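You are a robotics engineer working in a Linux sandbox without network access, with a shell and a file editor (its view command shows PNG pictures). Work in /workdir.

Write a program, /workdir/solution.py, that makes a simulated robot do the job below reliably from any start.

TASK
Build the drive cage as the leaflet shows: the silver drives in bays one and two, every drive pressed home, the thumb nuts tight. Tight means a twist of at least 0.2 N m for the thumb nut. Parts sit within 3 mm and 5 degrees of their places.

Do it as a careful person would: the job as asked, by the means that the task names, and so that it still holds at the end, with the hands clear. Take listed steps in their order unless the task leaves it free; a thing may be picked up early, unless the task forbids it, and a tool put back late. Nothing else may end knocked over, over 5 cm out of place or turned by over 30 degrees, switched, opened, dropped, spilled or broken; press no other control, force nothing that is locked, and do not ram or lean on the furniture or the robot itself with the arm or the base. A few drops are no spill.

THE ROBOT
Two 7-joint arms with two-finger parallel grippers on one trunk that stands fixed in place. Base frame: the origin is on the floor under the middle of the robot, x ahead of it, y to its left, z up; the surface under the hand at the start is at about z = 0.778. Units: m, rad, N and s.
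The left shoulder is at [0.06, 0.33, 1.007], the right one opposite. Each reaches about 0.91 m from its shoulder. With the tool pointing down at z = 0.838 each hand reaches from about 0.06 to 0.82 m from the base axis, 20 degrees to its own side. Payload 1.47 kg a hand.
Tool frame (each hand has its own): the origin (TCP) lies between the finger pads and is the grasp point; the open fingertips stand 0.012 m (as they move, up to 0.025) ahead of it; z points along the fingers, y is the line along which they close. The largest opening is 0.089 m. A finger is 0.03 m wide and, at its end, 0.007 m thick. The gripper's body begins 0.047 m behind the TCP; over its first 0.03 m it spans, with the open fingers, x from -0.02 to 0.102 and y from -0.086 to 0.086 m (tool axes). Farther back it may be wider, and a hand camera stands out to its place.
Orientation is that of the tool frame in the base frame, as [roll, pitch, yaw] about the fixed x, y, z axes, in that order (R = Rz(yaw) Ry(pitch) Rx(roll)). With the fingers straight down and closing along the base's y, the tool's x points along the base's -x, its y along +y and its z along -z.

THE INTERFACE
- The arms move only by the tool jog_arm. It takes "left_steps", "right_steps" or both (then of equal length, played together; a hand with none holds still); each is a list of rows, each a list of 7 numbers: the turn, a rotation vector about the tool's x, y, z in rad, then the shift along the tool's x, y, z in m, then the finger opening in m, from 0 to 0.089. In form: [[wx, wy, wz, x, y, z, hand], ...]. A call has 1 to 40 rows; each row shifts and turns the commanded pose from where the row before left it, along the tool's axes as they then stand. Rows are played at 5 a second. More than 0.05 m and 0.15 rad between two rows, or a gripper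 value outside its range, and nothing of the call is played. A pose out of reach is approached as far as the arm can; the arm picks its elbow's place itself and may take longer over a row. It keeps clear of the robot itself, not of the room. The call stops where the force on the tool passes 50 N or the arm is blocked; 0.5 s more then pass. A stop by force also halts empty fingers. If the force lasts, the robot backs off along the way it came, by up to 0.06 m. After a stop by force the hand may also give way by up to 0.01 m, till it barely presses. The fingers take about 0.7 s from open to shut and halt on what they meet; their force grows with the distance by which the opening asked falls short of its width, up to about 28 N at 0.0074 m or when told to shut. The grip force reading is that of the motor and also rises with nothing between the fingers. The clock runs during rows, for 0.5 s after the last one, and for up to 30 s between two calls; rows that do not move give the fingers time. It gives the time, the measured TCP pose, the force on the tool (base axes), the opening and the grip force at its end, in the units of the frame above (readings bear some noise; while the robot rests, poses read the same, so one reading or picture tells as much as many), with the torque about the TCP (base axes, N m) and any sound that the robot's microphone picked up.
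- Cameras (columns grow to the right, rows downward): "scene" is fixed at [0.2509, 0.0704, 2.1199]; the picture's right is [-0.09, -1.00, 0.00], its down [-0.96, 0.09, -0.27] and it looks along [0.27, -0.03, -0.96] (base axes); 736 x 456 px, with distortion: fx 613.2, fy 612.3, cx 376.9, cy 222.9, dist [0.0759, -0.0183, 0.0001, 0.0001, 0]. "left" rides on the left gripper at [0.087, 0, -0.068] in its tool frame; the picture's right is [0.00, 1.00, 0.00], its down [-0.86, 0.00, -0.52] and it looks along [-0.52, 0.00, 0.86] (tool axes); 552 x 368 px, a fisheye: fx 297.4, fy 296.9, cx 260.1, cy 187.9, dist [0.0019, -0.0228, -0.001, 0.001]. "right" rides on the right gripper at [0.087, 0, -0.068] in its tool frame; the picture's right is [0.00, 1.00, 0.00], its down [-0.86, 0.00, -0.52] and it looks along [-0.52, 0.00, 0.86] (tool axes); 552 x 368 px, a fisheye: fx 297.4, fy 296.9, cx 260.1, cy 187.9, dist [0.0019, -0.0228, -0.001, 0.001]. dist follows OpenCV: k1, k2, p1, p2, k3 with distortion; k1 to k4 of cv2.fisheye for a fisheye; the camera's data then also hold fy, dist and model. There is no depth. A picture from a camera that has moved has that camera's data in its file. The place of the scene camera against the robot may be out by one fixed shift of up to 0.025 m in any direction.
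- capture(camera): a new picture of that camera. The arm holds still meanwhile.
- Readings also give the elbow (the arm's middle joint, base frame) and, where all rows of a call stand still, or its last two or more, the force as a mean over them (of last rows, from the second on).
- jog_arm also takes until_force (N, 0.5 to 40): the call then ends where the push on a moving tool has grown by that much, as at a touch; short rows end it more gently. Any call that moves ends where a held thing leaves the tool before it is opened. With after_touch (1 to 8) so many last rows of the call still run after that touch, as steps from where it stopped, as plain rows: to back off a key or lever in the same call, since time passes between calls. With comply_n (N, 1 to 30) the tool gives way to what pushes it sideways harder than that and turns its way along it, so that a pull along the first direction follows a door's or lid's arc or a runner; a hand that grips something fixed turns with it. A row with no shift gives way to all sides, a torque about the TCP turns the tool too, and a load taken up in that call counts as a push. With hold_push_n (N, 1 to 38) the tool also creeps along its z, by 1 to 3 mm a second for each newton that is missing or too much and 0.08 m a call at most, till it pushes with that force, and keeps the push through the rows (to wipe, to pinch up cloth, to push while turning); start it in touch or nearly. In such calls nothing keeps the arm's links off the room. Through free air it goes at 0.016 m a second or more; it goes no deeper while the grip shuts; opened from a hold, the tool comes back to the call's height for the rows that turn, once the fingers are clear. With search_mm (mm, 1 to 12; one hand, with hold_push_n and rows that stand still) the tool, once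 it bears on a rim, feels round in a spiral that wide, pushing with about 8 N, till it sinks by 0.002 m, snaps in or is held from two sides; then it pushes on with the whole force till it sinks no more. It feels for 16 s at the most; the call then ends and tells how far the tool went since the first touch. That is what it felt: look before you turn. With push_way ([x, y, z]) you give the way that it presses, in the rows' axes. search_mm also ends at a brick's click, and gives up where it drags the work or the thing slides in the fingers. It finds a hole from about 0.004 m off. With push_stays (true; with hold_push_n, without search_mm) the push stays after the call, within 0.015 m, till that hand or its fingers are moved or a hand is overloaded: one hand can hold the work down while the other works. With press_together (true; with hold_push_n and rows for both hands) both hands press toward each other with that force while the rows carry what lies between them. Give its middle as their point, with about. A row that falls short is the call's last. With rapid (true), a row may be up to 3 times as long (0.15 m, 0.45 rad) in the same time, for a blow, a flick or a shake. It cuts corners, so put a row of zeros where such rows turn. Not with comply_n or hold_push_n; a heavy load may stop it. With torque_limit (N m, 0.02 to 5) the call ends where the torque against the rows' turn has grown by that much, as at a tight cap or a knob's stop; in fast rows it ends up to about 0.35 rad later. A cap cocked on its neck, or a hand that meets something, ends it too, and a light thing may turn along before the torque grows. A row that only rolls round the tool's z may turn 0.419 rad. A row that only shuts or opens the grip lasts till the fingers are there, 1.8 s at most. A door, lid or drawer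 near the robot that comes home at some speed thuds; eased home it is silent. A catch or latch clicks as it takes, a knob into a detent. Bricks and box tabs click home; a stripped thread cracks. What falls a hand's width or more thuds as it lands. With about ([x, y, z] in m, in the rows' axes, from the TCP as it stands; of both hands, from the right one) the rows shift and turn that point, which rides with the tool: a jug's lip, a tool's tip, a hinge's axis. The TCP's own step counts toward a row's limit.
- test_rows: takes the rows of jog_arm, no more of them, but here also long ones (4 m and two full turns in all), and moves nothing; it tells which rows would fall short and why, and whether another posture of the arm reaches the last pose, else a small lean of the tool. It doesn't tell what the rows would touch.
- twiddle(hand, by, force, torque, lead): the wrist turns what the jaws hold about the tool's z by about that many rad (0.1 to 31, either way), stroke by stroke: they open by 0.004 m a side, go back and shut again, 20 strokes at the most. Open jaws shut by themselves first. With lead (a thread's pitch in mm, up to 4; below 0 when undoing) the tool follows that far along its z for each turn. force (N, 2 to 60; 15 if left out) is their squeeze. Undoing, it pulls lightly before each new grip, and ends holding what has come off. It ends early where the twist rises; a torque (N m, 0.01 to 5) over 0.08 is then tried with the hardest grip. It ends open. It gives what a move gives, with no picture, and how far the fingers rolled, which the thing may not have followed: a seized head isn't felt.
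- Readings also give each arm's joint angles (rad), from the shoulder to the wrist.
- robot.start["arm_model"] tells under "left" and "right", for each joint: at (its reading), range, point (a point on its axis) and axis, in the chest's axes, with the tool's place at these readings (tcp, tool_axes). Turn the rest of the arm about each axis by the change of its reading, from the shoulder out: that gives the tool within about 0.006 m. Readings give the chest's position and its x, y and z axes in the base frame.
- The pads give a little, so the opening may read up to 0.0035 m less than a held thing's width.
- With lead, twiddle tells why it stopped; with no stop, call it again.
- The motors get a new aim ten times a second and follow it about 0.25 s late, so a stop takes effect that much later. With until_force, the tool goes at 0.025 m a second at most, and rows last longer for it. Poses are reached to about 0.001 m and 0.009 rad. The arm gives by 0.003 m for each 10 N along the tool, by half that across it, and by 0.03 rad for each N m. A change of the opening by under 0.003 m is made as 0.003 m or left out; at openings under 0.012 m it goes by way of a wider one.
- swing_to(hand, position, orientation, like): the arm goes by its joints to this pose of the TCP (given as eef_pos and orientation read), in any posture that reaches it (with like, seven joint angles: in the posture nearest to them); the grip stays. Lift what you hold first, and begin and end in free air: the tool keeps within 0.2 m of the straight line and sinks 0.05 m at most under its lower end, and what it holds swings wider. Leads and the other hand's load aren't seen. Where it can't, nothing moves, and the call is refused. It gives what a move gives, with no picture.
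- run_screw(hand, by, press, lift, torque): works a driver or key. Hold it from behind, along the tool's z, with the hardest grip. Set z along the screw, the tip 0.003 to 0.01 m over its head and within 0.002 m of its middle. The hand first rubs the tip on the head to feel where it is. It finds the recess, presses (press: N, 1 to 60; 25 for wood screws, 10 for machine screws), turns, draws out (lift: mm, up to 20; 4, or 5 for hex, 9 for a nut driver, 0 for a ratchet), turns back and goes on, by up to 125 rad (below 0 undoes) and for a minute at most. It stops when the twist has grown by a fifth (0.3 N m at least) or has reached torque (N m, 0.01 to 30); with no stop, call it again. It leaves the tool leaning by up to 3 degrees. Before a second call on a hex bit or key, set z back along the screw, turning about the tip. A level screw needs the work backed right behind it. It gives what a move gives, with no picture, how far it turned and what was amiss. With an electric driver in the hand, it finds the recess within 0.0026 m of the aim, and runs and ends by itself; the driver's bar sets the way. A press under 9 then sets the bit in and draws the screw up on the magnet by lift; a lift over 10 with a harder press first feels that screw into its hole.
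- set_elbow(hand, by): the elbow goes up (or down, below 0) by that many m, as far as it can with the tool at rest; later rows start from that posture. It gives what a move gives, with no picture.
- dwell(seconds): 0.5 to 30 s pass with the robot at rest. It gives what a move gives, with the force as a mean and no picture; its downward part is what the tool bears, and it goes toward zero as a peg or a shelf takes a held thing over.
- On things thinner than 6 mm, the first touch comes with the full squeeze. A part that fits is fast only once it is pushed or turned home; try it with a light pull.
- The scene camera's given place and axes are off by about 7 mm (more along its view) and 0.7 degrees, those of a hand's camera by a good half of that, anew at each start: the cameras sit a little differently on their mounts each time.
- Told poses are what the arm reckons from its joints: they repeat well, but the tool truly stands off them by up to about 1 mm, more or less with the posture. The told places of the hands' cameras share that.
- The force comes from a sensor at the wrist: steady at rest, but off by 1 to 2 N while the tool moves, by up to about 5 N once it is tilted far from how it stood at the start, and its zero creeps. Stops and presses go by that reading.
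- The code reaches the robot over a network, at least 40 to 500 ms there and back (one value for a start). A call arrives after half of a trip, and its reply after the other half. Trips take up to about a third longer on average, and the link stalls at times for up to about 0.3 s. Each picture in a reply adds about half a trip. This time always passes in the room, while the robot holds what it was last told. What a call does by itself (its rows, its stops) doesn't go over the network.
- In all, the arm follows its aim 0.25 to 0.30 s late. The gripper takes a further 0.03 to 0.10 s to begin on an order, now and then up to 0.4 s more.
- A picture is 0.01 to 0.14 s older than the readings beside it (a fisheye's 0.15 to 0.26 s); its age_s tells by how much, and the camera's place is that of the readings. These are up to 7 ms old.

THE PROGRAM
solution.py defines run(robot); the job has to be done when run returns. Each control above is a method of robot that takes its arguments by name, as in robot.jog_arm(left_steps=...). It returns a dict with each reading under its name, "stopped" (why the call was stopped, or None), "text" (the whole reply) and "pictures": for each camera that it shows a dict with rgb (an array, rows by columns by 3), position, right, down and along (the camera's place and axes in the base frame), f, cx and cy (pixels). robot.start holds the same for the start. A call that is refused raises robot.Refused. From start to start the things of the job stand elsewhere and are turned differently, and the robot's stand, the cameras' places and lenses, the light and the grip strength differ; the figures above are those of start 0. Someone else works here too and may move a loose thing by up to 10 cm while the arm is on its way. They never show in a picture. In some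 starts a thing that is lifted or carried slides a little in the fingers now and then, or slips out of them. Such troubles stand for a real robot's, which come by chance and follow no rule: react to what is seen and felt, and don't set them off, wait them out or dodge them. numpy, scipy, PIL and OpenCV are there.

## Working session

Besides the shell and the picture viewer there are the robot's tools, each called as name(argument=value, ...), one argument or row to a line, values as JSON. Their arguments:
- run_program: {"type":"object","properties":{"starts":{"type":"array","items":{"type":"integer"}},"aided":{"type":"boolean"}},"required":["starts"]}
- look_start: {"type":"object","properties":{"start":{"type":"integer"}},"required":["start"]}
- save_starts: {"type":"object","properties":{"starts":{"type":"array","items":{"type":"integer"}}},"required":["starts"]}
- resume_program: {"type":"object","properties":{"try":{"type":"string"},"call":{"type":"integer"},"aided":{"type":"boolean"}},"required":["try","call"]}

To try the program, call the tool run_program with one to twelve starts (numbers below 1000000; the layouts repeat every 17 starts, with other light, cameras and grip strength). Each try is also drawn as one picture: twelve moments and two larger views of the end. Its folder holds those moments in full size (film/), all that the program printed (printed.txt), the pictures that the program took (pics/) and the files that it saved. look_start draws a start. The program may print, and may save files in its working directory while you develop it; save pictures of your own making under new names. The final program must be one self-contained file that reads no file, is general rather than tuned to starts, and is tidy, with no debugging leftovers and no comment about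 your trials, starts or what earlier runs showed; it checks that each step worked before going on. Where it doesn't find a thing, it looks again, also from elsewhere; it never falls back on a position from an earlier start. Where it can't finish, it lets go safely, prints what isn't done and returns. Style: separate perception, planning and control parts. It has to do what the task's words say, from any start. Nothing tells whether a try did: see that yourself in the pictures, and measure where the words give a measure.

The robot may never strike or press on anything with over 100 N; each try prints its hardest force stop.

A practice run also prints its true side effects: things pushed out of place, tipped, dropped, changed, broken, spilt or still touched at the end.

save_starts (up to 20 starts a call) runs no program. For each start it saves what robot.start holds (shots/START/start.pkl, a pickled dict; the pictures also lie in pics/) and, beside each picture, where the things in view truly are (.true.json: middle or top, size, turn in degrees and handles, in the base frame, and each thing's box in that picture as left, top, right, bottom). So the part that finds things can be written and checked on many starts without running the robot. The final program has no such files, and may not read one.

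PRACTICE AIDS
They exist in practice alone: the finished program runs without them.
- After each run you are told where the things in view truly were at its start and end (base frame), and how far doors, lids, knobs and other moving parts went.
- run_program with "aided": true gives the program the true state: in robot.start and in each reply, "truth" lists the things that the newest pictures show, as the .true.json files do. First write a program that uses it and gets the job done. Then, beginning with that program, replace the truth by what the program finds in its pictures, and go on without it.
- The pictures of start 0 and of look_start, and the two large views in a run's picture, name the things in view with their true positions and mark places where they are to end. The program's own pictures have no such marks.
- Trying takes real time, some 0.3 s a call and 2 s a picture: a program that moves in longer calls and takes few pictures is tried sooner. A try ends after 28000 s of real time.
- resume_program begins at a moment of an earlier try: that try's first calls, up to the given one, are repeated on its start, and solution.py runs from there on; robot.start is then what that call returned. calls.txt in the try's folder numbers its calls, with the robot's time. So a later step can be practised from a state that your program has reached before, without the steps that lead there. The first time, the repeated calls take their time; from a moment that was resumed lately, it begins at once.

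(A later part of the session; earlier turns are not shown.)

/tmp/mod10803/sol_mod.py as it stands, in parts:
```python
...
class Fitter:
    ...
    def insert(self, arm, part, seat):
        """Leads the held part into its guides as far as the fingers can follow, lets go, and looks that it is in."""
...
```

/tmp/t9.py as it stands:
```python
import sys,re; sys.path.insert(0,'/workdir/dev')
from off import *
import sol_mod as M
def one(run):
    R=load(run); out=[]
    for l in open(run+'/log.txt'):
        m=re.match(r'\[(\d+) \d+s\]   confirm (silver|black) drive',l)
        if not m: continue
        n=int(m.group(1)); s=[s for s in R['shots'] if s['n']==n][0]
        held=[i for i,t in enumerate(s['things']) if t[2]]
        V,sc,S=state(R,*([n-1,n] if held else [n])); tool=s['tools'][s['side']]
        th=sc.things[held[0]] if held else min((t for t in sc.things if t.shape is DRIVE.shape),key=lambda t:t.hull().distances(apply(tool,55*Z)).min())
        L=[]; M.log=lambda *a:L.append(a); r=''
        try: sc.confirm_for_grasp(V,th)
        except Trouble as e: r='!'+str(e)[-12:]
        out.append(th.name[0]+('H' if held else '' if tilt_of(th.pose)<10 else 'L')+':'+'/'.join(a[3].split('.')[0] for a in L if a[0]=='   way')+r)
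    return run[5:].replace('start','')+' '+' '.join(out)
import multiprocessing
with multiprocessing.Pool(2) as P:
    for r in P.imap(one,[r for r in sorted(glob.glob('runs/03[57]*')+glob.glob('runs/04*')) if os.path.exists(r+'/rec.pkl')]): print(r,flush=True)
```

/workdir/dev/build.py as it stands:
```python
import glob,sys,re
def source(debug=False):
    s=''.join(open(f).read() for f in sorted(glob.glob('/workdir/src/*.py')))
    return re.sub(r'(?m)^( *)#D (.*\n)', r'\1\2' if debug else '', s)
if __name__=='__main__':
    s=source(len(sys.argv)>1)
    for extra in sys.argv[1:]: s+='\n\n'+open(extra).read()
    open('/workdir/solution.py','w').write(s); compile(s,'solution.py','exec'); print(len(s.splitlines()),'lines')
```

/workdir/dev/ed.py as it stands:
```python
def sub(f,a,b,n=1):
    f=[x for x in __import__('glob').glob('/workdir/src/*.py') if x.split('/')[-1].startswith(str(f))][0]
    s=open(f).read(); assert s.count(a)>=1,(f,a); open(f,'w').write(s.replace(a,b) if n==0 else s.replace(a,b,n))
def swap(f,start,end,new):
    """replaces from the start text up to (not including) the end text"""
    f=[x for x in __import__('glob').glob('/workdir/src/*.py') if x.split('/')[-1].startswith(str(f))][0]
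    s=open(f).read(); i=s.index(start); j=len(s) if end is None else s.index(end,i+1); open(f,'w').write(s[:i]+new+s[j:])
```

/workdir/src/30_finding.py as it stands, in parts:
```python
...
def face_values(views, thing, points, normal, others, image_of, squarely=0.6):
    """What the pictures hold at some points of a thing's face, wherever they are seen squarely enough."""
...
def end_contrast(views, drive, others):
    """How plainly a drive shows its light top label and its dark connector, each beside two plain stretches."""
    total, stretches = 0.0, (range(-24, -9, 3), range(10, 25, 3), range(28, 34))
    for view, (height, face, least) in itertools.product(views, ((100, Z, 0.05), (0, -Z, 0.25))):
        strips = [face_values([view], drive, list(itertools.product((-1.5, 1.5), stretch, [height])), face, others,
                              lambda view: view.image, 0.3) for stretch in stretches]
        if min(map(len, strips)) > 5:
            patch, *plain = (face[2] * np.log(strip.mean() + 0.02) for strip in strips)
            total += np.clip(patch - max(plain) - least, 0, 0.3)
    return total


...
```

```bash
cd /workdir && cat > /tmp/e6.py <<'E'
import sys; sys.path.insert(0,'/workdir/dev')
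from ed import *
sub('30','''    total, stretches = 0.0, (range(-24, -9, 3), range(10, 25, 3), range(28, 34))
''','''    total = 0.0
''')
sub('30','''        strips = [face_values([view], drive''','''        stretches = range(-24, -9, 3), range(10, 25, 3), np.arange(28, 34) * face[2]
        strips = [face_values([view], drive''')
E
python3 /tmp/e6.py;  timeout 280 python3 /tmp/t9.py > /tmp/t9.txt; grep -E "!" /tmp/t9.txt| cut -c1-200; grep -oE " [sb][HL]?:[-0-9/]+" /tmp/t9.txt | tr ':/' '  ' | awk '{m=$3; if($4>m)m=$4; if($5>m)m=$5; if(m>0.75*$2) print}' | paste -s -d';'; timeout 200 python3 /tmp/t6.py | awk '{printf "%s %s %s %s: %d %d %d %d\n",$1,$2,$3,$4,$6+200*0,$10,$14,$18}' | grep -E "silver|t9" | paste - - ; python3 dev/build.py dev/rec.py
```

```text
035_57 s:56/37/37/26 s:56/36/36/26 s:38/56/27/38! was thought
040_10 s:59/39/39/28 sL:41/27/42/32 sH:71/57/57/47 s:59/38/38/28 b:89/15/15/7 b:97/22/22/13 b:89/15/15/5 bL:38/29/29/28 bH:!where it was bH:!where it was bH:!where it was bH:!where it was bH:!where it
041_105 s:50/35/35/24 s:52/30/30/19 b:85/13/13/2 b:94/22/22/13 b:85/11/11/1 b:87/17/17/9 bL:42/42/17/17 bL:34/42/1/10 bH:52/154/0/4! was thought b:20/66/11/12! was thought
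041_121 s:61/41/41/31 s:61/41/41/31 sL:!where it was
 s 38 56 27 38; sL 41 27 42 32; sH 71 57 57 47; bL 38 29 29 28; bL 11 11 -2 -6; s 48 37 37 26; bL 24 22 22 23; bL 42 42 17 17; bL 34 42 1 10; bH 52 154 0 4; b 20 66 11 12
035_57 640 silver t176: 244 374 126 187	040_1 549 silver t0: 493 316 255 153
040_10 672 silver t180: 736 258 251 189	040_10 885 black t90: 705 601 429 393
040_14 603 silver t90: 593 230 224 199	040_6 492 black t92: 177 134 -35 -70
040_6 538 black t93: 79 79 -116 -141	040_8 536 silver t0: 792 511 349 230
041_101 438 black t90: 361 255 209 165	041_105 908 black t90: 350 373 87 103
041_105 964 black t90: 528 654 204 216	041_113 482 silver t0: 578 353 230 202
041_121 1031 silver t24: 52 34 32 58	041_121 1127 silver t156: 2 257 185 56
041_121 1275 silver t90: 93 93 59 56	
2536 lines
```

run_program(
  starts=[200,201,202,203,204,205,206,207,208,209,210,211],
  aided=false,
)

```text
start 200: the program ran to its end; ended at 1900 s after 779 calls; force stops 0; side effects: none; picture: runs/042_start200/film.png
truly, at the start (base frame, m): cage floor middle [0.375, -0.051, 0.843], turned -60.0 degrees; backplane middle [0.657, 0.013, 0.793], turned -100.0 degrees; grooved wall middle [0.604, -0.195, 0.837], turned -90.0 degrees; grooved wall middle [0.656, -0.195, 0.837], turned 90.0 degrees; divider middle [0.49, 0.335, 0.822], turned -90.0 degrees; divider middle [0.49, 0.299, 0.822], turned -90.0 degrees; divider middle [0.49, 0.263, 0.822], turned -90.0 degrees; divider middle [0.49, 0.227, 0.822], turned -90.0 degrees; divider middle [0.49, 0.191, 0.822], turned -90.0 degrees; divider middle [0.49, 0.155, 0.822], turned -90.0 degrees; cage cover middle [0.538, -0.474, 0.792], turned -73.0 degrees; flash drive middle [0.615, 0.199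, 0.832], turned -90.0 degrees; flash drive middle [0.615, 0.337, 0.832], turned -90.0 degrees; disk drive middle [0.615, 0.153, 0.832], turned -90.0 degrees; disk drive middle [0.615, 0.245, 0.832], turned -90.0 degrees; disk drive middle [0.615, 0.291, 0.832], turned -90.0 degrees
truly, at the end (base frame, m): cage floor middle [0.418, -0.013, 0.843], turned -93.0 degrees; backplane middle [0.419, -0.014, 0.793], turned -93.0 degrees; grooved wall middle [0.461, -0.015, 0.839], turned 87.0 degrees; grooved wall middle [0.376, -0.011, 0.839], turned -93.0 degrees; divider middle [0.417, -0.063, 0.838], turned -93.0 degrees; divider middle [0.421, 0.037, 0.838], turned -93.0 degrees; cage cover middle [0.419, -0.013, 0.908], turned 87.0 degrees; flash drive middle [0.421, 0.026, 0.843], turned -92.0 degrees; flash drive middle [0.42, 0.006, 0.843], turned -92.0 degrees; disk drive middle [0.419, -0.014, 0.843], turned -93.0 degrees; disk drive middle [0.418, -0.034, 0.843], turned -92.0 degrees; disk drive middle [0.417, -0.054, 0.843], turned -92.0 degrees; thumb nut middle [0.38, 0.055, 0.904], turned 170.0 degrees; thumb nut middle [0.463, 0.051, 0.904], turned 103.0 degrees; thumb nut middle [0.373, -0.077, 0.904], turned -46.0 degrees; thumb nut middle [0.457, -0.081, 0.904], turned -62.0 degrees
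The cage is built, with its drives pressed home and its nuts tight.

start 201: the program ran to its end; ended at 2026 s after 799 calls; force stops 0; side effects: none; picture: runs/042_start201/film.png
truly, at the start (base frame, m): cage floor middle [0.543, 0.028, 0.843], turned 108.0 degrees; backplane middle [0.7, 0.0, 0.793], turned -100.0 degrees; grooved wall middle [0.654, -0.195, 0.837], turned -90.0 degrees; grooved wall middle [0.706, -0.195, 0.837], turned 90.0 degrees; divider middle [0.54, 0.335, 0.822], turned -90.0 degrees; divider middle [0.54, 0.299, 0.822], turned -90.0 degrees; divider middle [0.54, 0.263, 0.822], turned -90.0 degrees; divider middle [0.54, 0.227, 0.822], turned -90.0 degrees; divider middle [0.54, 0.191, 0.822], turned -90.0 degrees; divider middle [0.54, 0.155, 0.822], turned -90.0 degrees; cage cover middle [0.419, -0.189, 0.792], turned 126.0 degrees; flash drive middle [0.665, 0.199, 0.832], turned -90.0 degrees; flash drive middle [0.665, 0.337, 0.832], turned -90.0 degrees; disk drive middle [0.665, 0.153, 0.832], turned -90.0 degrees; disk drive middle [0.665, 0.245, 0.832], turned -90.0 degrees; disk drive middle [0.665, 0.291, 0.832], turned -90.0 degrees
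truly, at the end (base frame, m): cage floor middle [0.362, 0.031, 0.843], turned -90.0 degrees; backplane middle [0.362, 0.031, 0.793], turned -90.0 degrees; grooved wall middle [0.405, 0.031, 0.839], turned 90.0 degrees; grooved wall middle [0.32, 0.031, 0.839], turned -90.0 degrees; divider middle [0.363, -0.018, 0.838], turned -90.0 degrees; divider middle [0.363, 0.082, 0.838], turned -90.0 degrees; cage cover middle [0.363, 0.032, 0.908], turned 90.0 degrees; flash drive middle [0.362, 0.071, 0.843], turned -90.0 degrees; flash drive middle [0.362, 0.051, 0.843], turned -90.0 degrees; disk drive middle [0.362, 0.031, 0.843], turned -90.0 degrees; disk drive middle [0.362, 0.011, 0.843], turned -90.0 degrees; disk drive middle [0.362, -0.009, 0.843], turned -90.0 degrees; thumb nut middle [0.404, 0.097, 0.904], turned -173.0 degrees; thumb nut middle [0.32, 0.097, 0.904], turned -51.0 degrees; thumb nut middle [0.404, -0.035, 0.904], turned 153.0 degrees; thumb nut middle [0.32, -0.035, 0.904], turned -107.0 degrees
The cage is built, with its drives pressed home and its nuts tight.

start 202: the program ran to its end; ended at 1856 s after 807 calls; force stops 0; side effects: none; picture: runs/042_start202/film.png
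truly, at the start (base frame, m): cage floor middle [0.537, 0.009, 0.843], turned 44.0 degrees; backplane middle [0.699, 0.002, 0.793], turned -93.0 degrees; grooved wall middle [0.654, -0.195, 0.837], turned -90.0 degrees; grooved wall middle [0.706, -0.195, 0.837], turned 90.0 degrees; divider middle [0.54, 0.335, 0.822], turned -90.0 degrees; divider middle [0.54, 0.299, 0.822], turned -90.0 degrees; divider middle [0.54, 0.263, 0.822], turned -90.0 degrees; divider middle [0.54, 0.227, 0.822], turned -90.0 degrees; divider middle [0.54, 0.191, 0.822], turned -90.0 degrees; divider middle [0.54, 0.155, 0.822], turned -90.0 degrees; cage cover middle [0.554, -0.186, 0.792], turned -88.0 degrees; flash drive middle [0.665, 0.199, 0.832], turned -90.0 degrees; flash drive middle [0.665, 0.337, 0.832], turned -90.0 degrees; disk drive middle [0.665, 0.153, 0.832], turned -90.0 degrees; disk drive middle [0.665, 0.245, 0.832], turned -90.0 degrees; disk drive middle [0.665, 0.291, 0.832], turned -90.0 degrees
truly, at the end (base frame, m): cage floor middle [0.359, 0.027, 0.843], turned -89.0 degrees; backplane middle [0.36, 0.027, 0.793], turned -89.0 degrees; grooved wall middle [0.402, 0.027, 0.839], turned 91.0 degrees; grooved wall middle [0.317, 0.026, 0.839], turned -89.0 degrees; divider middle [0.361, -0.024, 0.838], turned -89.0 degrees; divider middle [0.36, 0.077, 0.838], turned -89.0 degrees; cage cover middle [0.36, 0.026, 0.908], turned -89.0 degrees; flash drive middle [0.359, 0.067, 0.843], turned -89.0 degrees; flash drive middle [0.36, 0.047, 0.843], turned -89.0 degrees; disk drive middle [0.36, 0.027, 0.843], turned -89.0 degrees; disk drive middle [0.36, 0.007, 0.843], turned -89.0 degrees; disk drive middle [0.36, -0.013, 0.843], turned -89.0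 degrees; thumb nut middle [0.317, 0.093, 0.904], turned 54.0 degrees; thumb nut middle [0.318, -0.039, 0.904], turned 6.0 degrees; thumb nut middle [0.402, -0.038, 0.904], turned -74.0 degrees; thumb nut middle [0.401, 0.094, 0.904], turned -101.0 degrees
The cage is built, with its drives pressed home and its nuts tight.

start 203: the program did not end by itself; ended at 111 s after 45 calls; force stops 0; side effects: none; picture: runs/042_start203/film.png
truly, at the start (base frame, m): cage floor middle [0.507, 0.015, 0.843], turned -46.0 degrees; backplane middle [0.754, 0.006, 0.793], turned -82.0 degrees; grooved wall middle [0.704, -0.195, 0.837], turned -90.0 degrees; grooved wall middle [0.756, -0.195, 0.837], turned 90.0 degrees; divider middle [0.59, 0.335, 0.822], turned -90.0 degrees; divider middle [0.59, 0.299, 0.822], turned -90.0 degrees; divider middle [0.59, 0.263, 0.822], turned -90.0 degrees; divider middle [0.59, 0.227, 0.822], turned -90.0 degrees; divider middle [0.59, 0.191, 0.822], turned -90.0 degrees; divider middle [0.59, 0.155, 0.822], turned -90.0 degrees; cage cover middle [0.573, -0.212, 0.792], turned -97.0 degrees; flash drive middle [0.715, 0.199, 0.832], turned -90.0 degrees; flash drive middle [0.715, 0.337, 0.832], turned -90.0 degrees; disk drive middle [0.715, 0.153, 0.832], turned -90.0 degrees; disk drive middle [0.715, 0.245, 0.832], turned -90.0 degrees; disk drive middle [0.715, 0.291, 0.832], turned -90.0 degrees
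truly, at the end (base frame, m): cage floor middle [0.507, 0.015, 0.843], turned -46.0 degrees; backplane middle [0.754, 0.006, 0.793], turned -82.0 degrees; grooved wall middle [0.704, -0.195, 0.837], turned -90.0 degrees; grooved wall middle [0.756, -0.195, 0.837], turned 90.0 degrees; divider middle [0.59, 0.335, 0.822], turned -90.0 degrees; divider middle [0.59, 0.299, 0.822], turned -90.0 degrees; divider middle [0.59, 0.263, 0.822], turned -90.0 degrees; divider middle [0.59, 0.227, 0.822], turned -90.0 degrees; divider middle [0.59, 0.191, 0.822], turned -90.0 degrees; divider middle [0.59, 0.155, 0.822], turned -90.0 degrees; cage cover middle [0.573, -0.212, 0.792], turned -97.0 degrees; flash drive middle [0.715, 0.199, 0.832], turned -90.0 degrees; flash drive middle [0.715, 0.337, 0.832], turned -90.0 degrees; disk drive middle [0.715, 0.153, 0.832], turned -90.0 degrees; disk drive middle [0.715, 0.245, 0.832], turned -90.0 degrees; disk drive middle [0.715, 0.291, 0.832], turned -90.0 degrees

start 204: the program ran to its end; ended at 1905 s after 803 calls; force stops 0; side effects: none; picture: runs/042_start204/film.png
truly, at the start (base frame, m): cage floor middle [0.62, 0.027, 0.843], turned 172.0 degrees; backplane middle [0.755, 0.01, 0.793], turned -90.0 degrees; grooved wall middle [0.704, -0.195, 0.837], turned -90.0 degrees; grooved wall middle [0.756, -0.195, 0.837], turned 90.0 degrees; divider middle [0.59, 0.335, 0.822], turned -90.0 degrees; divider middle [0.59, 0.299, 0.822], turned -90.0 degrees; divider middle [0.59, 0.263, 0.822], turned -90.0 degrees; divider middle [0.59, 0.227, 0.822], turned -90.0 degrees; divider middle [0.59, 0.191, 0.822], turned -90.0 degrees; divider middle [0.59, 0.155, 0.822], turned -90.0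 degrees; cage cover middle [0.597, -0.173, 0.792], turned -89.0 degrees; flash drive middle [0.715, 0.199, 0.832], turned -90.0 degrees; flash drive middle [0.715, 0.337, 0.832], turned -90.0 degrees; disk drive middle [0.715, 0.153, 0.832], turned -90.0 degrees; disk drive middle [0.715, 0.245, 0.832], turned -90.0 degrees; disk drive middle [0.715, 0.291, 0.832], turned -90.0 degrees
truly, at the end (base frame, m): cage floor middle [0.421, 0.091, 0.843], turned -90.0 degrees; backplane middle [0.422, 0.091, 0.793], turned -90.0 degrees; grooved wall middle [0.464, 0.091, 0.839], turned 90.0 degrees; grooved wall middle [0.379, 0.092, 0.839], turned -90.0 degrees; divider middle [0.422, 0.042, 0.838], turned -90.0 degrees; divider middle [0.422, 0.142, 0.838], turned -90.0 degrees; cage cover middle [0.422, 0.092, 0.908], turned -90.0 degrees; flash drive middle [0.422, 0.131, 0.843], turned -90.0 degrees; flash drive middle [0.422, 0.111, 0.843], turned -90.0 degrees; disk drive middle [0.422, 0.091, 0.843], turned -90.0 degrees; disk drive middle [0.422, 0.071, 0.843], turned -90.0 degrees; disk drive middle [0.422, 0.051, 0.843], turned -90.0 degrees; thumb nut middle [0.464, 0.157, 0.904], turned -68.0 degrees; thumb nut middle [0.38, 0.157, 0.904], turned 71.0 degrees; thumb nut middle [0.379, 0.025, 0.904], turned 139.0 degrees; thumb nut middle [0.463, 0.025, 0.904], turned -71.0 degrees
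The cage is built, with its drives pressed home and its nuts tight.

start 205: the program ran to its end; ended at 1636 s after 766 calls; force stops 0; side effects: none; picture: runs/042_start205/film.png
truly, at the start (base frame, m): cage floor middle [0.381, -0.001, 0.843], turned -98.0 degrees; backplane middle [0.657, 0.013, 0.793], turned -91.0 degrees; grooved wall middle [0.604, -0.195, 0.837], turned -90.0 degrees; grooved wall middle [0.656, -0.195, 0.837], turned 90.0 degrees; divider middle [0.49, 0.335, 0.822], turned -90.0 degrees; divider middle [0.49, 0.299, 0.822], turned -90.0 degrees; divider middle [0.49, 0.263, 0.822], turned -90.0 degrees; divider middle [0.49, 0.227, 0.822], turned -90.0 degrees; divider middle [0.49, 0.191, 0.822], turned -90.0 degrees; divider middle [0.49, 0.155, 0.822], turned -90.0 degrees; cage cover middle [0.405, -0.255, 0.792], turned -157.0 degrees; flash drive middle [0.615, 0.199, 0.832], turned -90.0 degrees; flash drive middle [0.615, 0.337, 0.832], turned -90.0 degrees; disk drive middle [0.615, 0.153, 0.832], turned -90.0 degrees; disk drive middle [0.615, 0.245, 0.832], turned -90.0 degrees; disk drive middle [0.615, 0.291, 0.832], turned -90.0 degrees
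truly, at the end (base frame, m): cage floor middle [0.381, -0.001, 0.843], turned -97.0 degrees; backplane middle [0.382, -0.001, 0.793], turned -97.0 degrees; grooved wall middle [0.424, -0.006, 0.839], turned 83.0 degrees; grooved wall middle [0.339, 0.005, 0.839], turned -97.0 degrees; divider middle [0.376, -0.05, 0.838], turned -97.0 degrees; divider middle [0.388, 0.049, 0.838], turned -97.0 degrees; cage cover middle [0.382, -0.001, 0.908], turned -97.0 degrees; flash drive middle [0.387, 0.039, 0.843], turned -97.0 degrees; flash drive middle [0.384, 0.019, 0.843], turned -97.0 degrees; disk drive middle [0.382, -0.001, 0.843], turned -97.0 degrees; disk drive middle [0.379, -0.021, 0.843], turned -97.0 degrees; disk drive middle [0.377, -0.041, 0.843], turned -97.0 degrees; thumb nut middle [0.431, 0.059, 0.904], turned 38.0 degrees; thumb nut middle [0.331, -0.061, 0.904], turned -13.0 degrees; thumb nut middle [0.415, -0.072, 0.904], turned -103.0 degrees; thumb nut middle [0.348, 0.07, 0.904], turned 1.0 degrees
The cage is built, with its drives pressed home and its nuts tight.

start 206: the program ran to its end; ended at 1665 s after 829 calls; force stops 0; side effects: none; picture: runs/042_start206/film.png
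truly, at the start (base frame, m): cage floor middle [0.547, 0.038, 0.843], turned -90.0 degrees; backplane middle [0.662, 0.052, 0.793], turned -87.0 degrees; grooved wall middle [0.604, -0.145, 0.837], turned -90.0 degrees; grooved wall middle [0.656, -0.145, 0.837], turned 90.0 degrees; divider middle [0.49, 0.385, 0.822], turned -90.0 degrees; divider middle [0.49, 0.349, 0.822], turned -90.0 degrees; divider middle [0.49, 0.313, 0.822], turned -90.0 degrees; divider middle [0.49, 0.277, 0.822], turned -90.0 degrees; divider middle [0.49, 0.241, 0.822], turned -90.0 degrees; divider middle [0.49, 0.205, 0.822], turned -90.0 degrees; cage cover middle [0.481, -0.18, 0.792], turned -97.0 degrees; flash drive middle [0.615, 0.249, 0.832], turned -90.0 degrees; flash drive middle [0.615, 0.387, 0.832], turned -90.0 degrees; disk drive middle [0.615, 0.203, 0.832], turned -90.0 degrees; disk drive middle [0.615, 0.295, 0.832], turned -90.0 degrees; disk drive middle [0.615, 0.341, 0.832], turned -90.0 degrees
truly, at the end (base frame, m): cage floor middle [0.332, 0.136, 0.843], turned -89.0 degrees; backplane middle [0.332, 0.136, 0.793], turned -89.0 degrees; grooved wall middle [0.374, 0.137, 0.839], turned 91.0 degrees; grooved wall middle [0.289, 0.136, 0.839], turned -89.0 degrees; divider middle [0.333, 0.086, 0.838], turned -89.0 degrees; divider middle [0.331, 0.186, 0.838], turned -89.0 degrees; cage cover middle [0.332, 0.136, 0.908], turned -89.0 degrees; flash drive middle [0.331, 0.176, 0.843], turned -89.0 degrees; flash drive middle [0.332, 0.156, 0.843], turned -89.0 degrees; disk drive middle [0.332, 0.136, 0.843], turned -89.0 degrees; disk drive middle [0.332, 0.116, 0.843], turned -89.0 degrees; disk drive middle [0.332, 0.096, 0.843], turned -89.0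 degrees; thumb nut middle [0.289, 0.201, 0.904], turned 155.0 degrees; thumb nut middle [0.29, 0.069, 0.904], turned -80.0 degrees; thumb nut middle [0.374, 0.07, 0.904], turned 49.0 degrees; thumb nut middle [0.373, 0.202, 0.904], turned 85.0 degrees
The cage is built, with its drives pressed home and its nuts tight.

start 207: the program ran to its end; ended at 1977 s after 781 calls; force stops 0; side effects: none; picture: runs/042_start207/film.png
truly, at the start (base frame, m): cage floor middle [0.612, -0.056, 0.843], turned 91.0 degrees; backplane middle [0.755, -0.04, 0.793], turned -90.0 degrees; grooved wall middle [0.704, -0.245, 0.837], turned -90.0 degrees; grooved wall middle [0.756, -0.245, 0.837], turned 90.0 degrees; divider middle [0.59, 0.285, 0.822], turned -90.0 degrees; divider middle [0.59, 0.249, 0.822], turned -90.0 degrees; divider middle [0.59, 0.213, 0.822], turned -90.0 degrees; divider middle [0.59, 0.177, 0.822], turned -90.0 degrees; divider middle [0.59, 0.141, 0.822], turned -90.0 degrees; divider middle [0.59, 0.105, 0.822], turned -90.0 degrees; cage cover middle [0.627, -0.441, 0.792], turned -149.0 degrees; flash drive middle [0.715, 0.149, 0.832], turned -90.0 degrees; flash drive middle [0.715, 0.287, 0.832], turned -90.0 degrees; disk drive middle [0.715, 0.103, 0.832], turned -90.0 degrees; disk drive middle [0.715, 0.195, 0.832], turned -90.0 degrees; disk drive middle [0.715, 0.241, 0.832], turned -90.0 degrees
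truly, at the end (base frame, m): cage floor middle [0.421, -0.001, 0.843], turned -88.0 degrees; backplane middle [0.421, -0.001, 0.793], turned -89.0 degrees; grooved wall middle [0.464, 0.001, 0.839], turned 92.0 degrees; grooved wall middle [0.378, -0.001, 0.839], turned -88.0 degrees; divider middle [0.423, -0.05, 0.838], turned -88.0 degrees; divider middle [0.419, 0.05, 0.838], turned -88.0 degrees; cage cover middle [0.421, 0.0, 0.908], turned -89.0 degrees; flash drive middle [0.42, 0.039, 0.843], turned -88.0 degrees; flash drive middle [0.421, 0.019, 0.843], turned -88.0 degrees; disk drive middle [0.421, -0.001, 0.843], turned -88.0 degrees; disk drive middle [0.422, -0.021, 0.843], turned -89.0 degrees; disk drive middle [0.422, -0.041, 0.843], turned -88.0 degrees; thumb nut middle [0.465, -0.066, 0.904], turned 115.0 degrees; thumb nut middle [0.461, 0.066, 0.904], turned 112.0 degrees; thumb nut middle [0.381, -0.068, 0.904], turned -174.0 degrees; thumb nut middle [0.377, 0.064, 0.904], turned -132.0 degrees
The cage is built, with its drives pressed home and its nuts tight.

start 208: the program ran to its end; ended at 2027 s after 835 calls; force stops 0; side effects: none; picture: runs/042_start208/film.png
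truly, at the start (base frame, m): cage floor middle [0.506, 0.078, 0.843], turned 6.0 degrees; backplane middle [0.66, 0.049, 0.793], turned -79.0 degrees; grooved wall middle [0.604, -0.145, 0.837], turned -90.0 degrees; grooved wall middle [0.656, -0.145, 0.837], turned 90.0 degrees; divider middle [0.49, 0.385, 0.822], turned -90.0 degrees; divider middle [0.49, 0.349, 0.822], turned -90.0 degrees; divider middle [0.49, 0.313, 0.822], turned -90.0 degrees; divider middle [0.49, 0.277, 0.822], turned -90.0 degrees; divider middle [0.49, 0.241, 0.822], turned -90.0 degrees; divider middle [0.49, 0.205, 0.822], turned -90.0 degrees; cage cover middle [0.504, -0.192, 0.792], turned -81.0 degrees; flash drive middle [0.615, 0.249, 0.832], turned -90.0 degrees; flash drive middle [0.615, 0.387, 0.832], turned -90.0 degrees; disk drive middle [0.615, 0.203, 0.832], turned -90.0 degrees; disk drive middle [0.615, 0.295, 0.832], turned -90.0 degrees; disk drive middle [0.615, 0.341, 0.832], turned -90.0 degrees
truly, at the end (base frame, m): cage floor middle [0.362, 0.015, 0.843], turned -91.0 degrees; backplane middle [0.362, 0.014, 0.793], turned -91.0 degrees; grooved wall middle [0.404, 0.013, 0.839], turned 89.0 degrees; grooved wall middle [0.319, 0.014, 0.839], turned -91.0 degrees; divider middle [0.362, -0.036, 0.838], turned -91.0 degrees; divider middle [0.363, 0.064, 0.838], turned -91.0 degrees; cage cover middle [0.362, 0.014, 0.908], turned -91.0 degrees; flash drive middle [0.362, 0.054, 0.843], turned -91.0 degrees; flash drive middle [0.362, 0.034, 0.843], turned -91.0 degrees; disk drive middle [0.362, 0.014, 0.843], turned -91.0 degrees; disk drive middle [0.362, -0.006, 0.843], turned -91.0 degrees; disk drive middle [0.362, -0.026, 0.843], turned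 -91.0 degrees; thumb nut middle [0.32, 0.081, 0.904], turned 86.0 degrees; thumb nut middle [0.404, 0.08, 0.904], turned -25.0 degrees; thumb nut middle [0.319, -0.051, 0.904], turned 160.0 degrees; thumb nut middle [0.403, -0.052, 0.904], turned 87.0 degrees
The cage is built, with its drives pressed home and its nuts tight.

start 209: the program ran to its end; ended at 1989 s after 822 calls; force stops 0; side effects: none; picture: runs/042_start209/film.png
truly, at the start (base frame, m): cage floor middle [0.446, 0.1, 0.843], turned 171.0 degrees; backplane middle [0.712, 0.097, 0.793], turned -95.0 degrees; grooved wall middle [0.654, -0.095, 0.837], turned -90.0 degrees; grooved wall middle [0.706, -0.095, 0.837], turned 90.0 degrees; divider middle [0.54, 0.435, 0.822], turned -90.0 degrees; divider middle [0.54, 0.399, 0.822], turned -90.0 degrees; divider middle [0.54, 0.363, 0.822], turned -90.0 degrees; divider middle [0.54, 0.327, 0.822], turned -90.0 degrees; divider middle [0.54, 0.291, 0.822], turned -90.0 degrees; divider middle [0.54, 0.255, 0.822], turned -90.0 degrees; cage cover middle [0.472, -0.083, 0.792], turned -98.0 degrees; flash drive middle [0.665, 0.299, 0.832], turned -90.0 degrees; flash drive middle [0.665, 0.437, 0.832], turned -90.0 degrees; disk drive middle [0.665, 0.253, 0.832], turned -90.0 degrees; disk drive middle [0.665, 0.345, 0.832], turned -90.0 degrees; disk drive middle [0.665, 0.391, 0.832], turned -90.0 degrees
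truly, at the end (base frame, m): cage floor middle [0.366, 0.133, 0.843], turned -87.0 degrees; backplane middle [0.366, 0.133, 0.793], turned -87.0 degrees; grooved wall middle [0.408, 0.134, 0.839], turned 93.0 degrees; grooved wall middle [0.323, 0.13, 0.839], turned -87.0 degrees; divider middle [0.369, 0.082, 0.838], turned -87.0 degrees; cage cover middle [0.366, 0.132, 0.908], turned -87.0 degrees; flash drive middle [0.364, 0.173, 0.843], turned -87.0 degrees; flash drive middle [0.365, 0.153, 0.843], turned -87.0 degrees; disk drive middle [0.366, 0.133, 0.843], turned -87.0 degrees; disk drive middle [0.367, 0.113, 0.843], turned -87.0 degrees; disk drive middle [0.368, 0.093, 0.843], turned -87.0 degrees; thumb nut middle [0.327, 0.064, 0.904], turned 103.0 degrees; thumb nut middle [0.32, 0.196, 0.904], turned 127.0 degrees; thumb nut middle [0.411, 0.069, 0.904], turned 96.0 degrees; thumb nut middle [0.404, 0.201, 0.904], turned 132.0 degrees
The cage is built, with its drives pressed home and its nuts tight.

start 210: the program ran to its end; ended at 2338 s after 1020 calls; force stops 0; side effects: none; picture: runs/042_start210/film.png
truly, at the start (base frame, m): cage floor middle [0.39, 0.059, 0.843], turned 96.0 degrees; backplane middle [0.655, 0.06, 0.793], turned -90.0 degrees; grooved wall middle [0.604, -0.145, 0.837], turned -90.0 degrees; grooved wall middle [0.656, -0.145, 0.837], turned 90.0 degrees; divider middle [0.49, 0.385, 0.822], turned -90.0 degrees; divider middle [0.49, 0.349, 0.822], turned -90.0 degrees; divider middle [0.49, 0.313, 0.822], turned -90.0 degrees; divider middle [0.49, 0.277, 0.822], turned -90.0 degrees; divider middle [0.49, 0.241, 0.822], turned -90.0 degrees; divider middle [0.49, 0.205, 0.822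], turned -90.0 degrees; cage cover middle [0.426, -0.133, 0.792], turned -2.0 degrees; flash drive middle [0.615, 0.249, 0.832], turned -90.0 degrees; flash drive middle [0.615, 0.387, 0.832], turned -90.0 degrees; disk drive middle [0.615, 0.203, 0.832], turned -90.0 degrees; disk drive middle [0.615, 0.295, 0.832], turned -90.0 degrees; disk drive middle [0.615, 0.341, 0.832], turned -90.0 degrees
truly, at the end (base frame, m): cage floor middle [0.418, 0.045, 0.843], turned -92.0 degrees; backplane middle [0.418, 0.045, 0.793], turned -92.0 degrees; grooved wall middle [0.461, 0.044, 0.839], turned 88.0 degrees; grooved wall middle [0.375, 0.047, 0.839], turned -92.0 degrees; divider middle [0.416, -0.005, 0.838], turned -92.0 degrees; divider middle [0.42, 0.095, 0.838], turned -92.0 degrees; cage cover middle [0.419, 0.045, 0.908], turned 88.0 degrees; flash drive middle [0.42, 0.085, 0.843], turned -92.0 degrees; flash drive middle [0.419, 0.065, 0.843], turned -92.0 degrees; disk drive middle [0.418, 0.045, 0.843], turned -92.0 degrees; disk drive middle [0.418, 0.025, 0.843], turned -92.0 degrees; disk drive middle [0.417, 0.005, 0.843], turned -92.0 degrees; thumb nut middle [0.458, -0.022, 0.904], turned 104.0 degrees; thumb nut middle [0.378, 0.113, 0.904], turned 52.0 degrees; thumb nut middle [0.462, 0.11, 0.904], turned -156.0 degrees; thumb nut middle [0.374, -0.019, 0.904], turned 115.0 degrees
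Trying again: the divider slipped out of the left hand.
Trying again: the divider had to be put down.
Trying again: the cover slipped out of the right hand.
The cage is built, with its drives pressed home and its nuts tight.

start 211: the program did not end by itself; ended at 98 s after 45 calls; force stops 0; side effects: none; picture: runs/042_start211/film.png
truly, at the start (base frame, m): cage floor middle [0.469, 0.056, 0.843], turned 4.0 degrees; backplane middle [0.652, 0.024, 0.793], turned -85.0 degrees; grooved wall middle [0.604, -0.195, 0.837], turned -90.0 degrees; grooved wall middle [0.656, -0.195, 0.837], turned 90.0 degrees; divider middle [0.49, 0.335, 0.822], turned -90.0 degrees; divider middle [0.49, 0.299, 0.822], turned -90.0 degrees; divider middle [0.49, 0.263, 0.822], turned -90.0 degrees; divider middle [0.49, 0.227, 0.822], turned -90.0 degrees; divider middle [0.49, 0.191, 0.822], turned -90.0 degrees; divider middle [0.49, 0.155, 0.822], turned -90.0 degrees; cage cover middle [0.353, -0.216, 0.792], turned 133.0 degrees; flash drive middle [0.615, 0.199, 0.832], turned -90.0 degrees; flash drive middle [0.615, 0.337, 0.832], turned -90.0 degrees; disk drive middle [0.615, 0.153, 0.832], turned -90.0 degrees; disk drive middle [0.615, 0.245, 0.832], turned -90.0 degrees; disk drive middle [0.615, 0.291, 0.832], turned -90.0 degrees
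truly, at the end (base frame, m): cage floor middle [0.469, 0.056, 0.843], turned 4.0 degrees; backplane middle [0.652, 0.024, 0.793], turned -85.0 degrees; grooved wall middle [0.604, -0.195, 0.837], turned -90.0 degrees; grooved wall middle [0.656, -0.195, 0.837], turned 90.0 degrees; divider middle [0.49, 0.335, 0.822], turned -90.0 degrees; divider middle [0.49, 0.299, 0.822], turned -90.0 degrees; divider middle [0.49, 0.263, 0.822], turned -90.0 degrees; divider middle [0.49, 0.227, 0.822], turned -90.0 degrees; divider middle [0.49, 0.191, 0.822], turned -90.0 degrees; divider middle [0.49, 0.155, 0.822], turned -90.0 degrees; cage cover middle [0.353, -0.216, 0.792], turned 133.0 degrees; flash drive middle [0.615, 0.199, 0.832], turned -90.0 degrees; flash drive middle [0.615, 0.337, 0.832], turned -90.0 degrees; disk drive middle [0.615, 0.153, 0.832], turned -90.0 degrees; disk drive middle [0.615, 0.245, 0.832], turned -90.0 degrees; disk drive middle [0.615, 0.291, 0.832], turned -90.0 degrees
```

```bash
cd /workdir; ls; ls runs | tail -20; ls -la runs/042_start203; tail -20 runs/042_start203/printed.txt; tail -20 runs/042_start203/log.txt; tail -5 runs/042_start203/calls.txt; free -m
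```

```text
dev
pics
runs
shots
solution.py
src
start0
041_start102
041_start105
041_start107
041_start109
041_start111
041_start113
041_start115
041_start121
042_start200
042_start201
042_start202
042_start203
042_start204
042_start205
042_start206
042_start207
042_start208
042_start209
042_start210
042_start211
total 1628
drwxr-xr-x   4 agent agent    4096 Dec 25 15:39 .
drwxr-xr-x 134 agent agent    4096 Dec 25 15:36 ..
-rw-r--r--   1 agent agent     804 Jan  1  1970 calls.txt
drwxr-xr-x   2 agent agent    4096 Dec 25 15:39 film
-rw-r--r--   1 agent agent 1499255 Jan  1  1970 film.png
-rw-r--r--   1 agent agent    2307 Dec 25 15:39 log.txt
drwxr-xr-x   2 agent agent    4096 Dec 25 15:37 pics
-rw-r--r--   1 agent agent       0 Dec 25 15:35 printed.txt
-rw-r--r--   1 agent agent   10861 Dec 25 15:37 rec.pkl
-rw-r--r--   1 agent agent  123254 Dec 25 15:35 solution.py
[11 19s]   move left (439.6,330.8,236.8) yaw 0.1 tilt 167.8 12 rows 3.6s err 0.4 [-0.1 -0.5  0.1  2.4  0.1  1.  -0.1]
[13 23s]   move left (563.1,414.2,238.5) yaw 30.1 tilt 164.8 9 rows 1.8s err 0.5 [-0.3 -0.1  0.1  2.  -0.1  0.9  0.5]
[15 27s]   move left (665.3,300.8,239.6) yaw 0.1 tilt 154.8 10 rows 1.5s err 0.4 [-0.2  0.1  0.2  1.9 -0.1  0.7  0.1]
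[17 35s]   move left (671.1,100.8,253.1) yaw 0.1 tilt 131.8 28 rows 4.1s err 0.4 [ 0.2  0.2  0.2  1.9 -1.   0.4  1.2]
[19 40s]   move left (625.3,40.8,239.6) yaw 0.1 tilt 154.8 18 rows 2.6s err 0.3 [ 0.2  0.3  0.4  1.7 -0.4  0.8  0.8]
[21 46s]   move left (533.2,38.5,216.6) yaw 70.1 tilt 169.8 21 rows 2.7s err 0.5 [ 0.4  0.3  0.3  1.6 -0.3  1.3  1.9]
[23 52s]   move left (407.1,30.8,238.5) yaw 0.1 tilt 164.8 18 rows 2.3s err 0.5 [ 0.5 -0.2  0.3  2.2 -0.1  1.   0.8]
[25 59s]   move left (534.6,82.1,216.6) yaw -69.9 tilt 169.8 24 rows 4.0s err 0.8 [ 0.3  0.1  0.1  1.9  0.1  1.  -0.8]
[27 64s]   straighten left [-0.1 -0.7 -0.1  2.4 -0.1  1.4 -0.4]
[29 68s]   move left (300.0,460.0,290.0) yaw 0.0 tilt 180.0 18 rows 4.6s err 0.3 [-0.3 -0.7 -0.1  2.4 -0.1  1.5 -0.4]
[30 71s]   move right (440.3,-329.7,237.5) yaw 0.1 tilt 167.9 8 rows 1.6s err 0.3 [-0.2 -0.5  0.1  2.4  0.1  1.  -0.1]
[32 75s]   move right (564.3,-413.6,239.3) yaw -29.9 tilt 164.9 10 rows 2.0s err 0.6 [-0.3 -0.1  0.2  2.  -0.1  0.9  0.4]
[34 79s]   move right (665.9,-299.7,240.5) yaw 0.1 tilt 154.9 10 rows 1.8s err 0.6 [-0.2  0.1  0.3  1.9 -0.1  0.7  0.1]
[36 86s]   move right (671.3,-99.7,254.1) yaw 0.1 tilt 131.9 28 rows 3.3s err 0.7 [ 0.2  0.2  0.2  1.9 -1.   0.4  1.2]
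[38 92s]   move right (625.9,-39.7,240.5) yaw 0.1 tilt 154.9 18 rows 2.1s err 0.6 [ 0.2  0.3  0.4  1.7 -0.4  0.8  0.8]
[40 98s]   move right (534.5,-38.8,217.3) yaw -69.9 tilt 169.9 21 rows 2.6s err 0.3 [ 0.3  0.3  0.3  1.6 -0.3  1.3  2. ]
[42 104s]   move right (407.9,-29.7,239.3) yaw 0.1 tilt 164.9 19 rows 2.4s err 0.6 [ 0.4 -0.2  0.4  2.2 -0.1  1.   0.8]
[44 111s]   move right (533.9,-80.9,217.3) yaw 70.1 tilt 169.9 24 rows 3.5s err 0.5 [ 0.3  0.1  0.2  1.9  0.1  1.  -0.8]
[45 111s] survey wall rack (729.2,-195.2,0.0) yaw 90.0 tilt 0.0 0.45
[45 111s] survey divider rack (590.0,244.6,-0.0) yaw 90.0 tilt 0.0 0.49
41 98.5 s capture
42 104.0 s jog_arm
43 104.3 s capture
44 110.7 s jog_arm
45 111.0 s capture
               total        used        free      shared  buff/cache   available
Mem:            3984         376        3558          13         294        3608
Swap:              0           0           0
```

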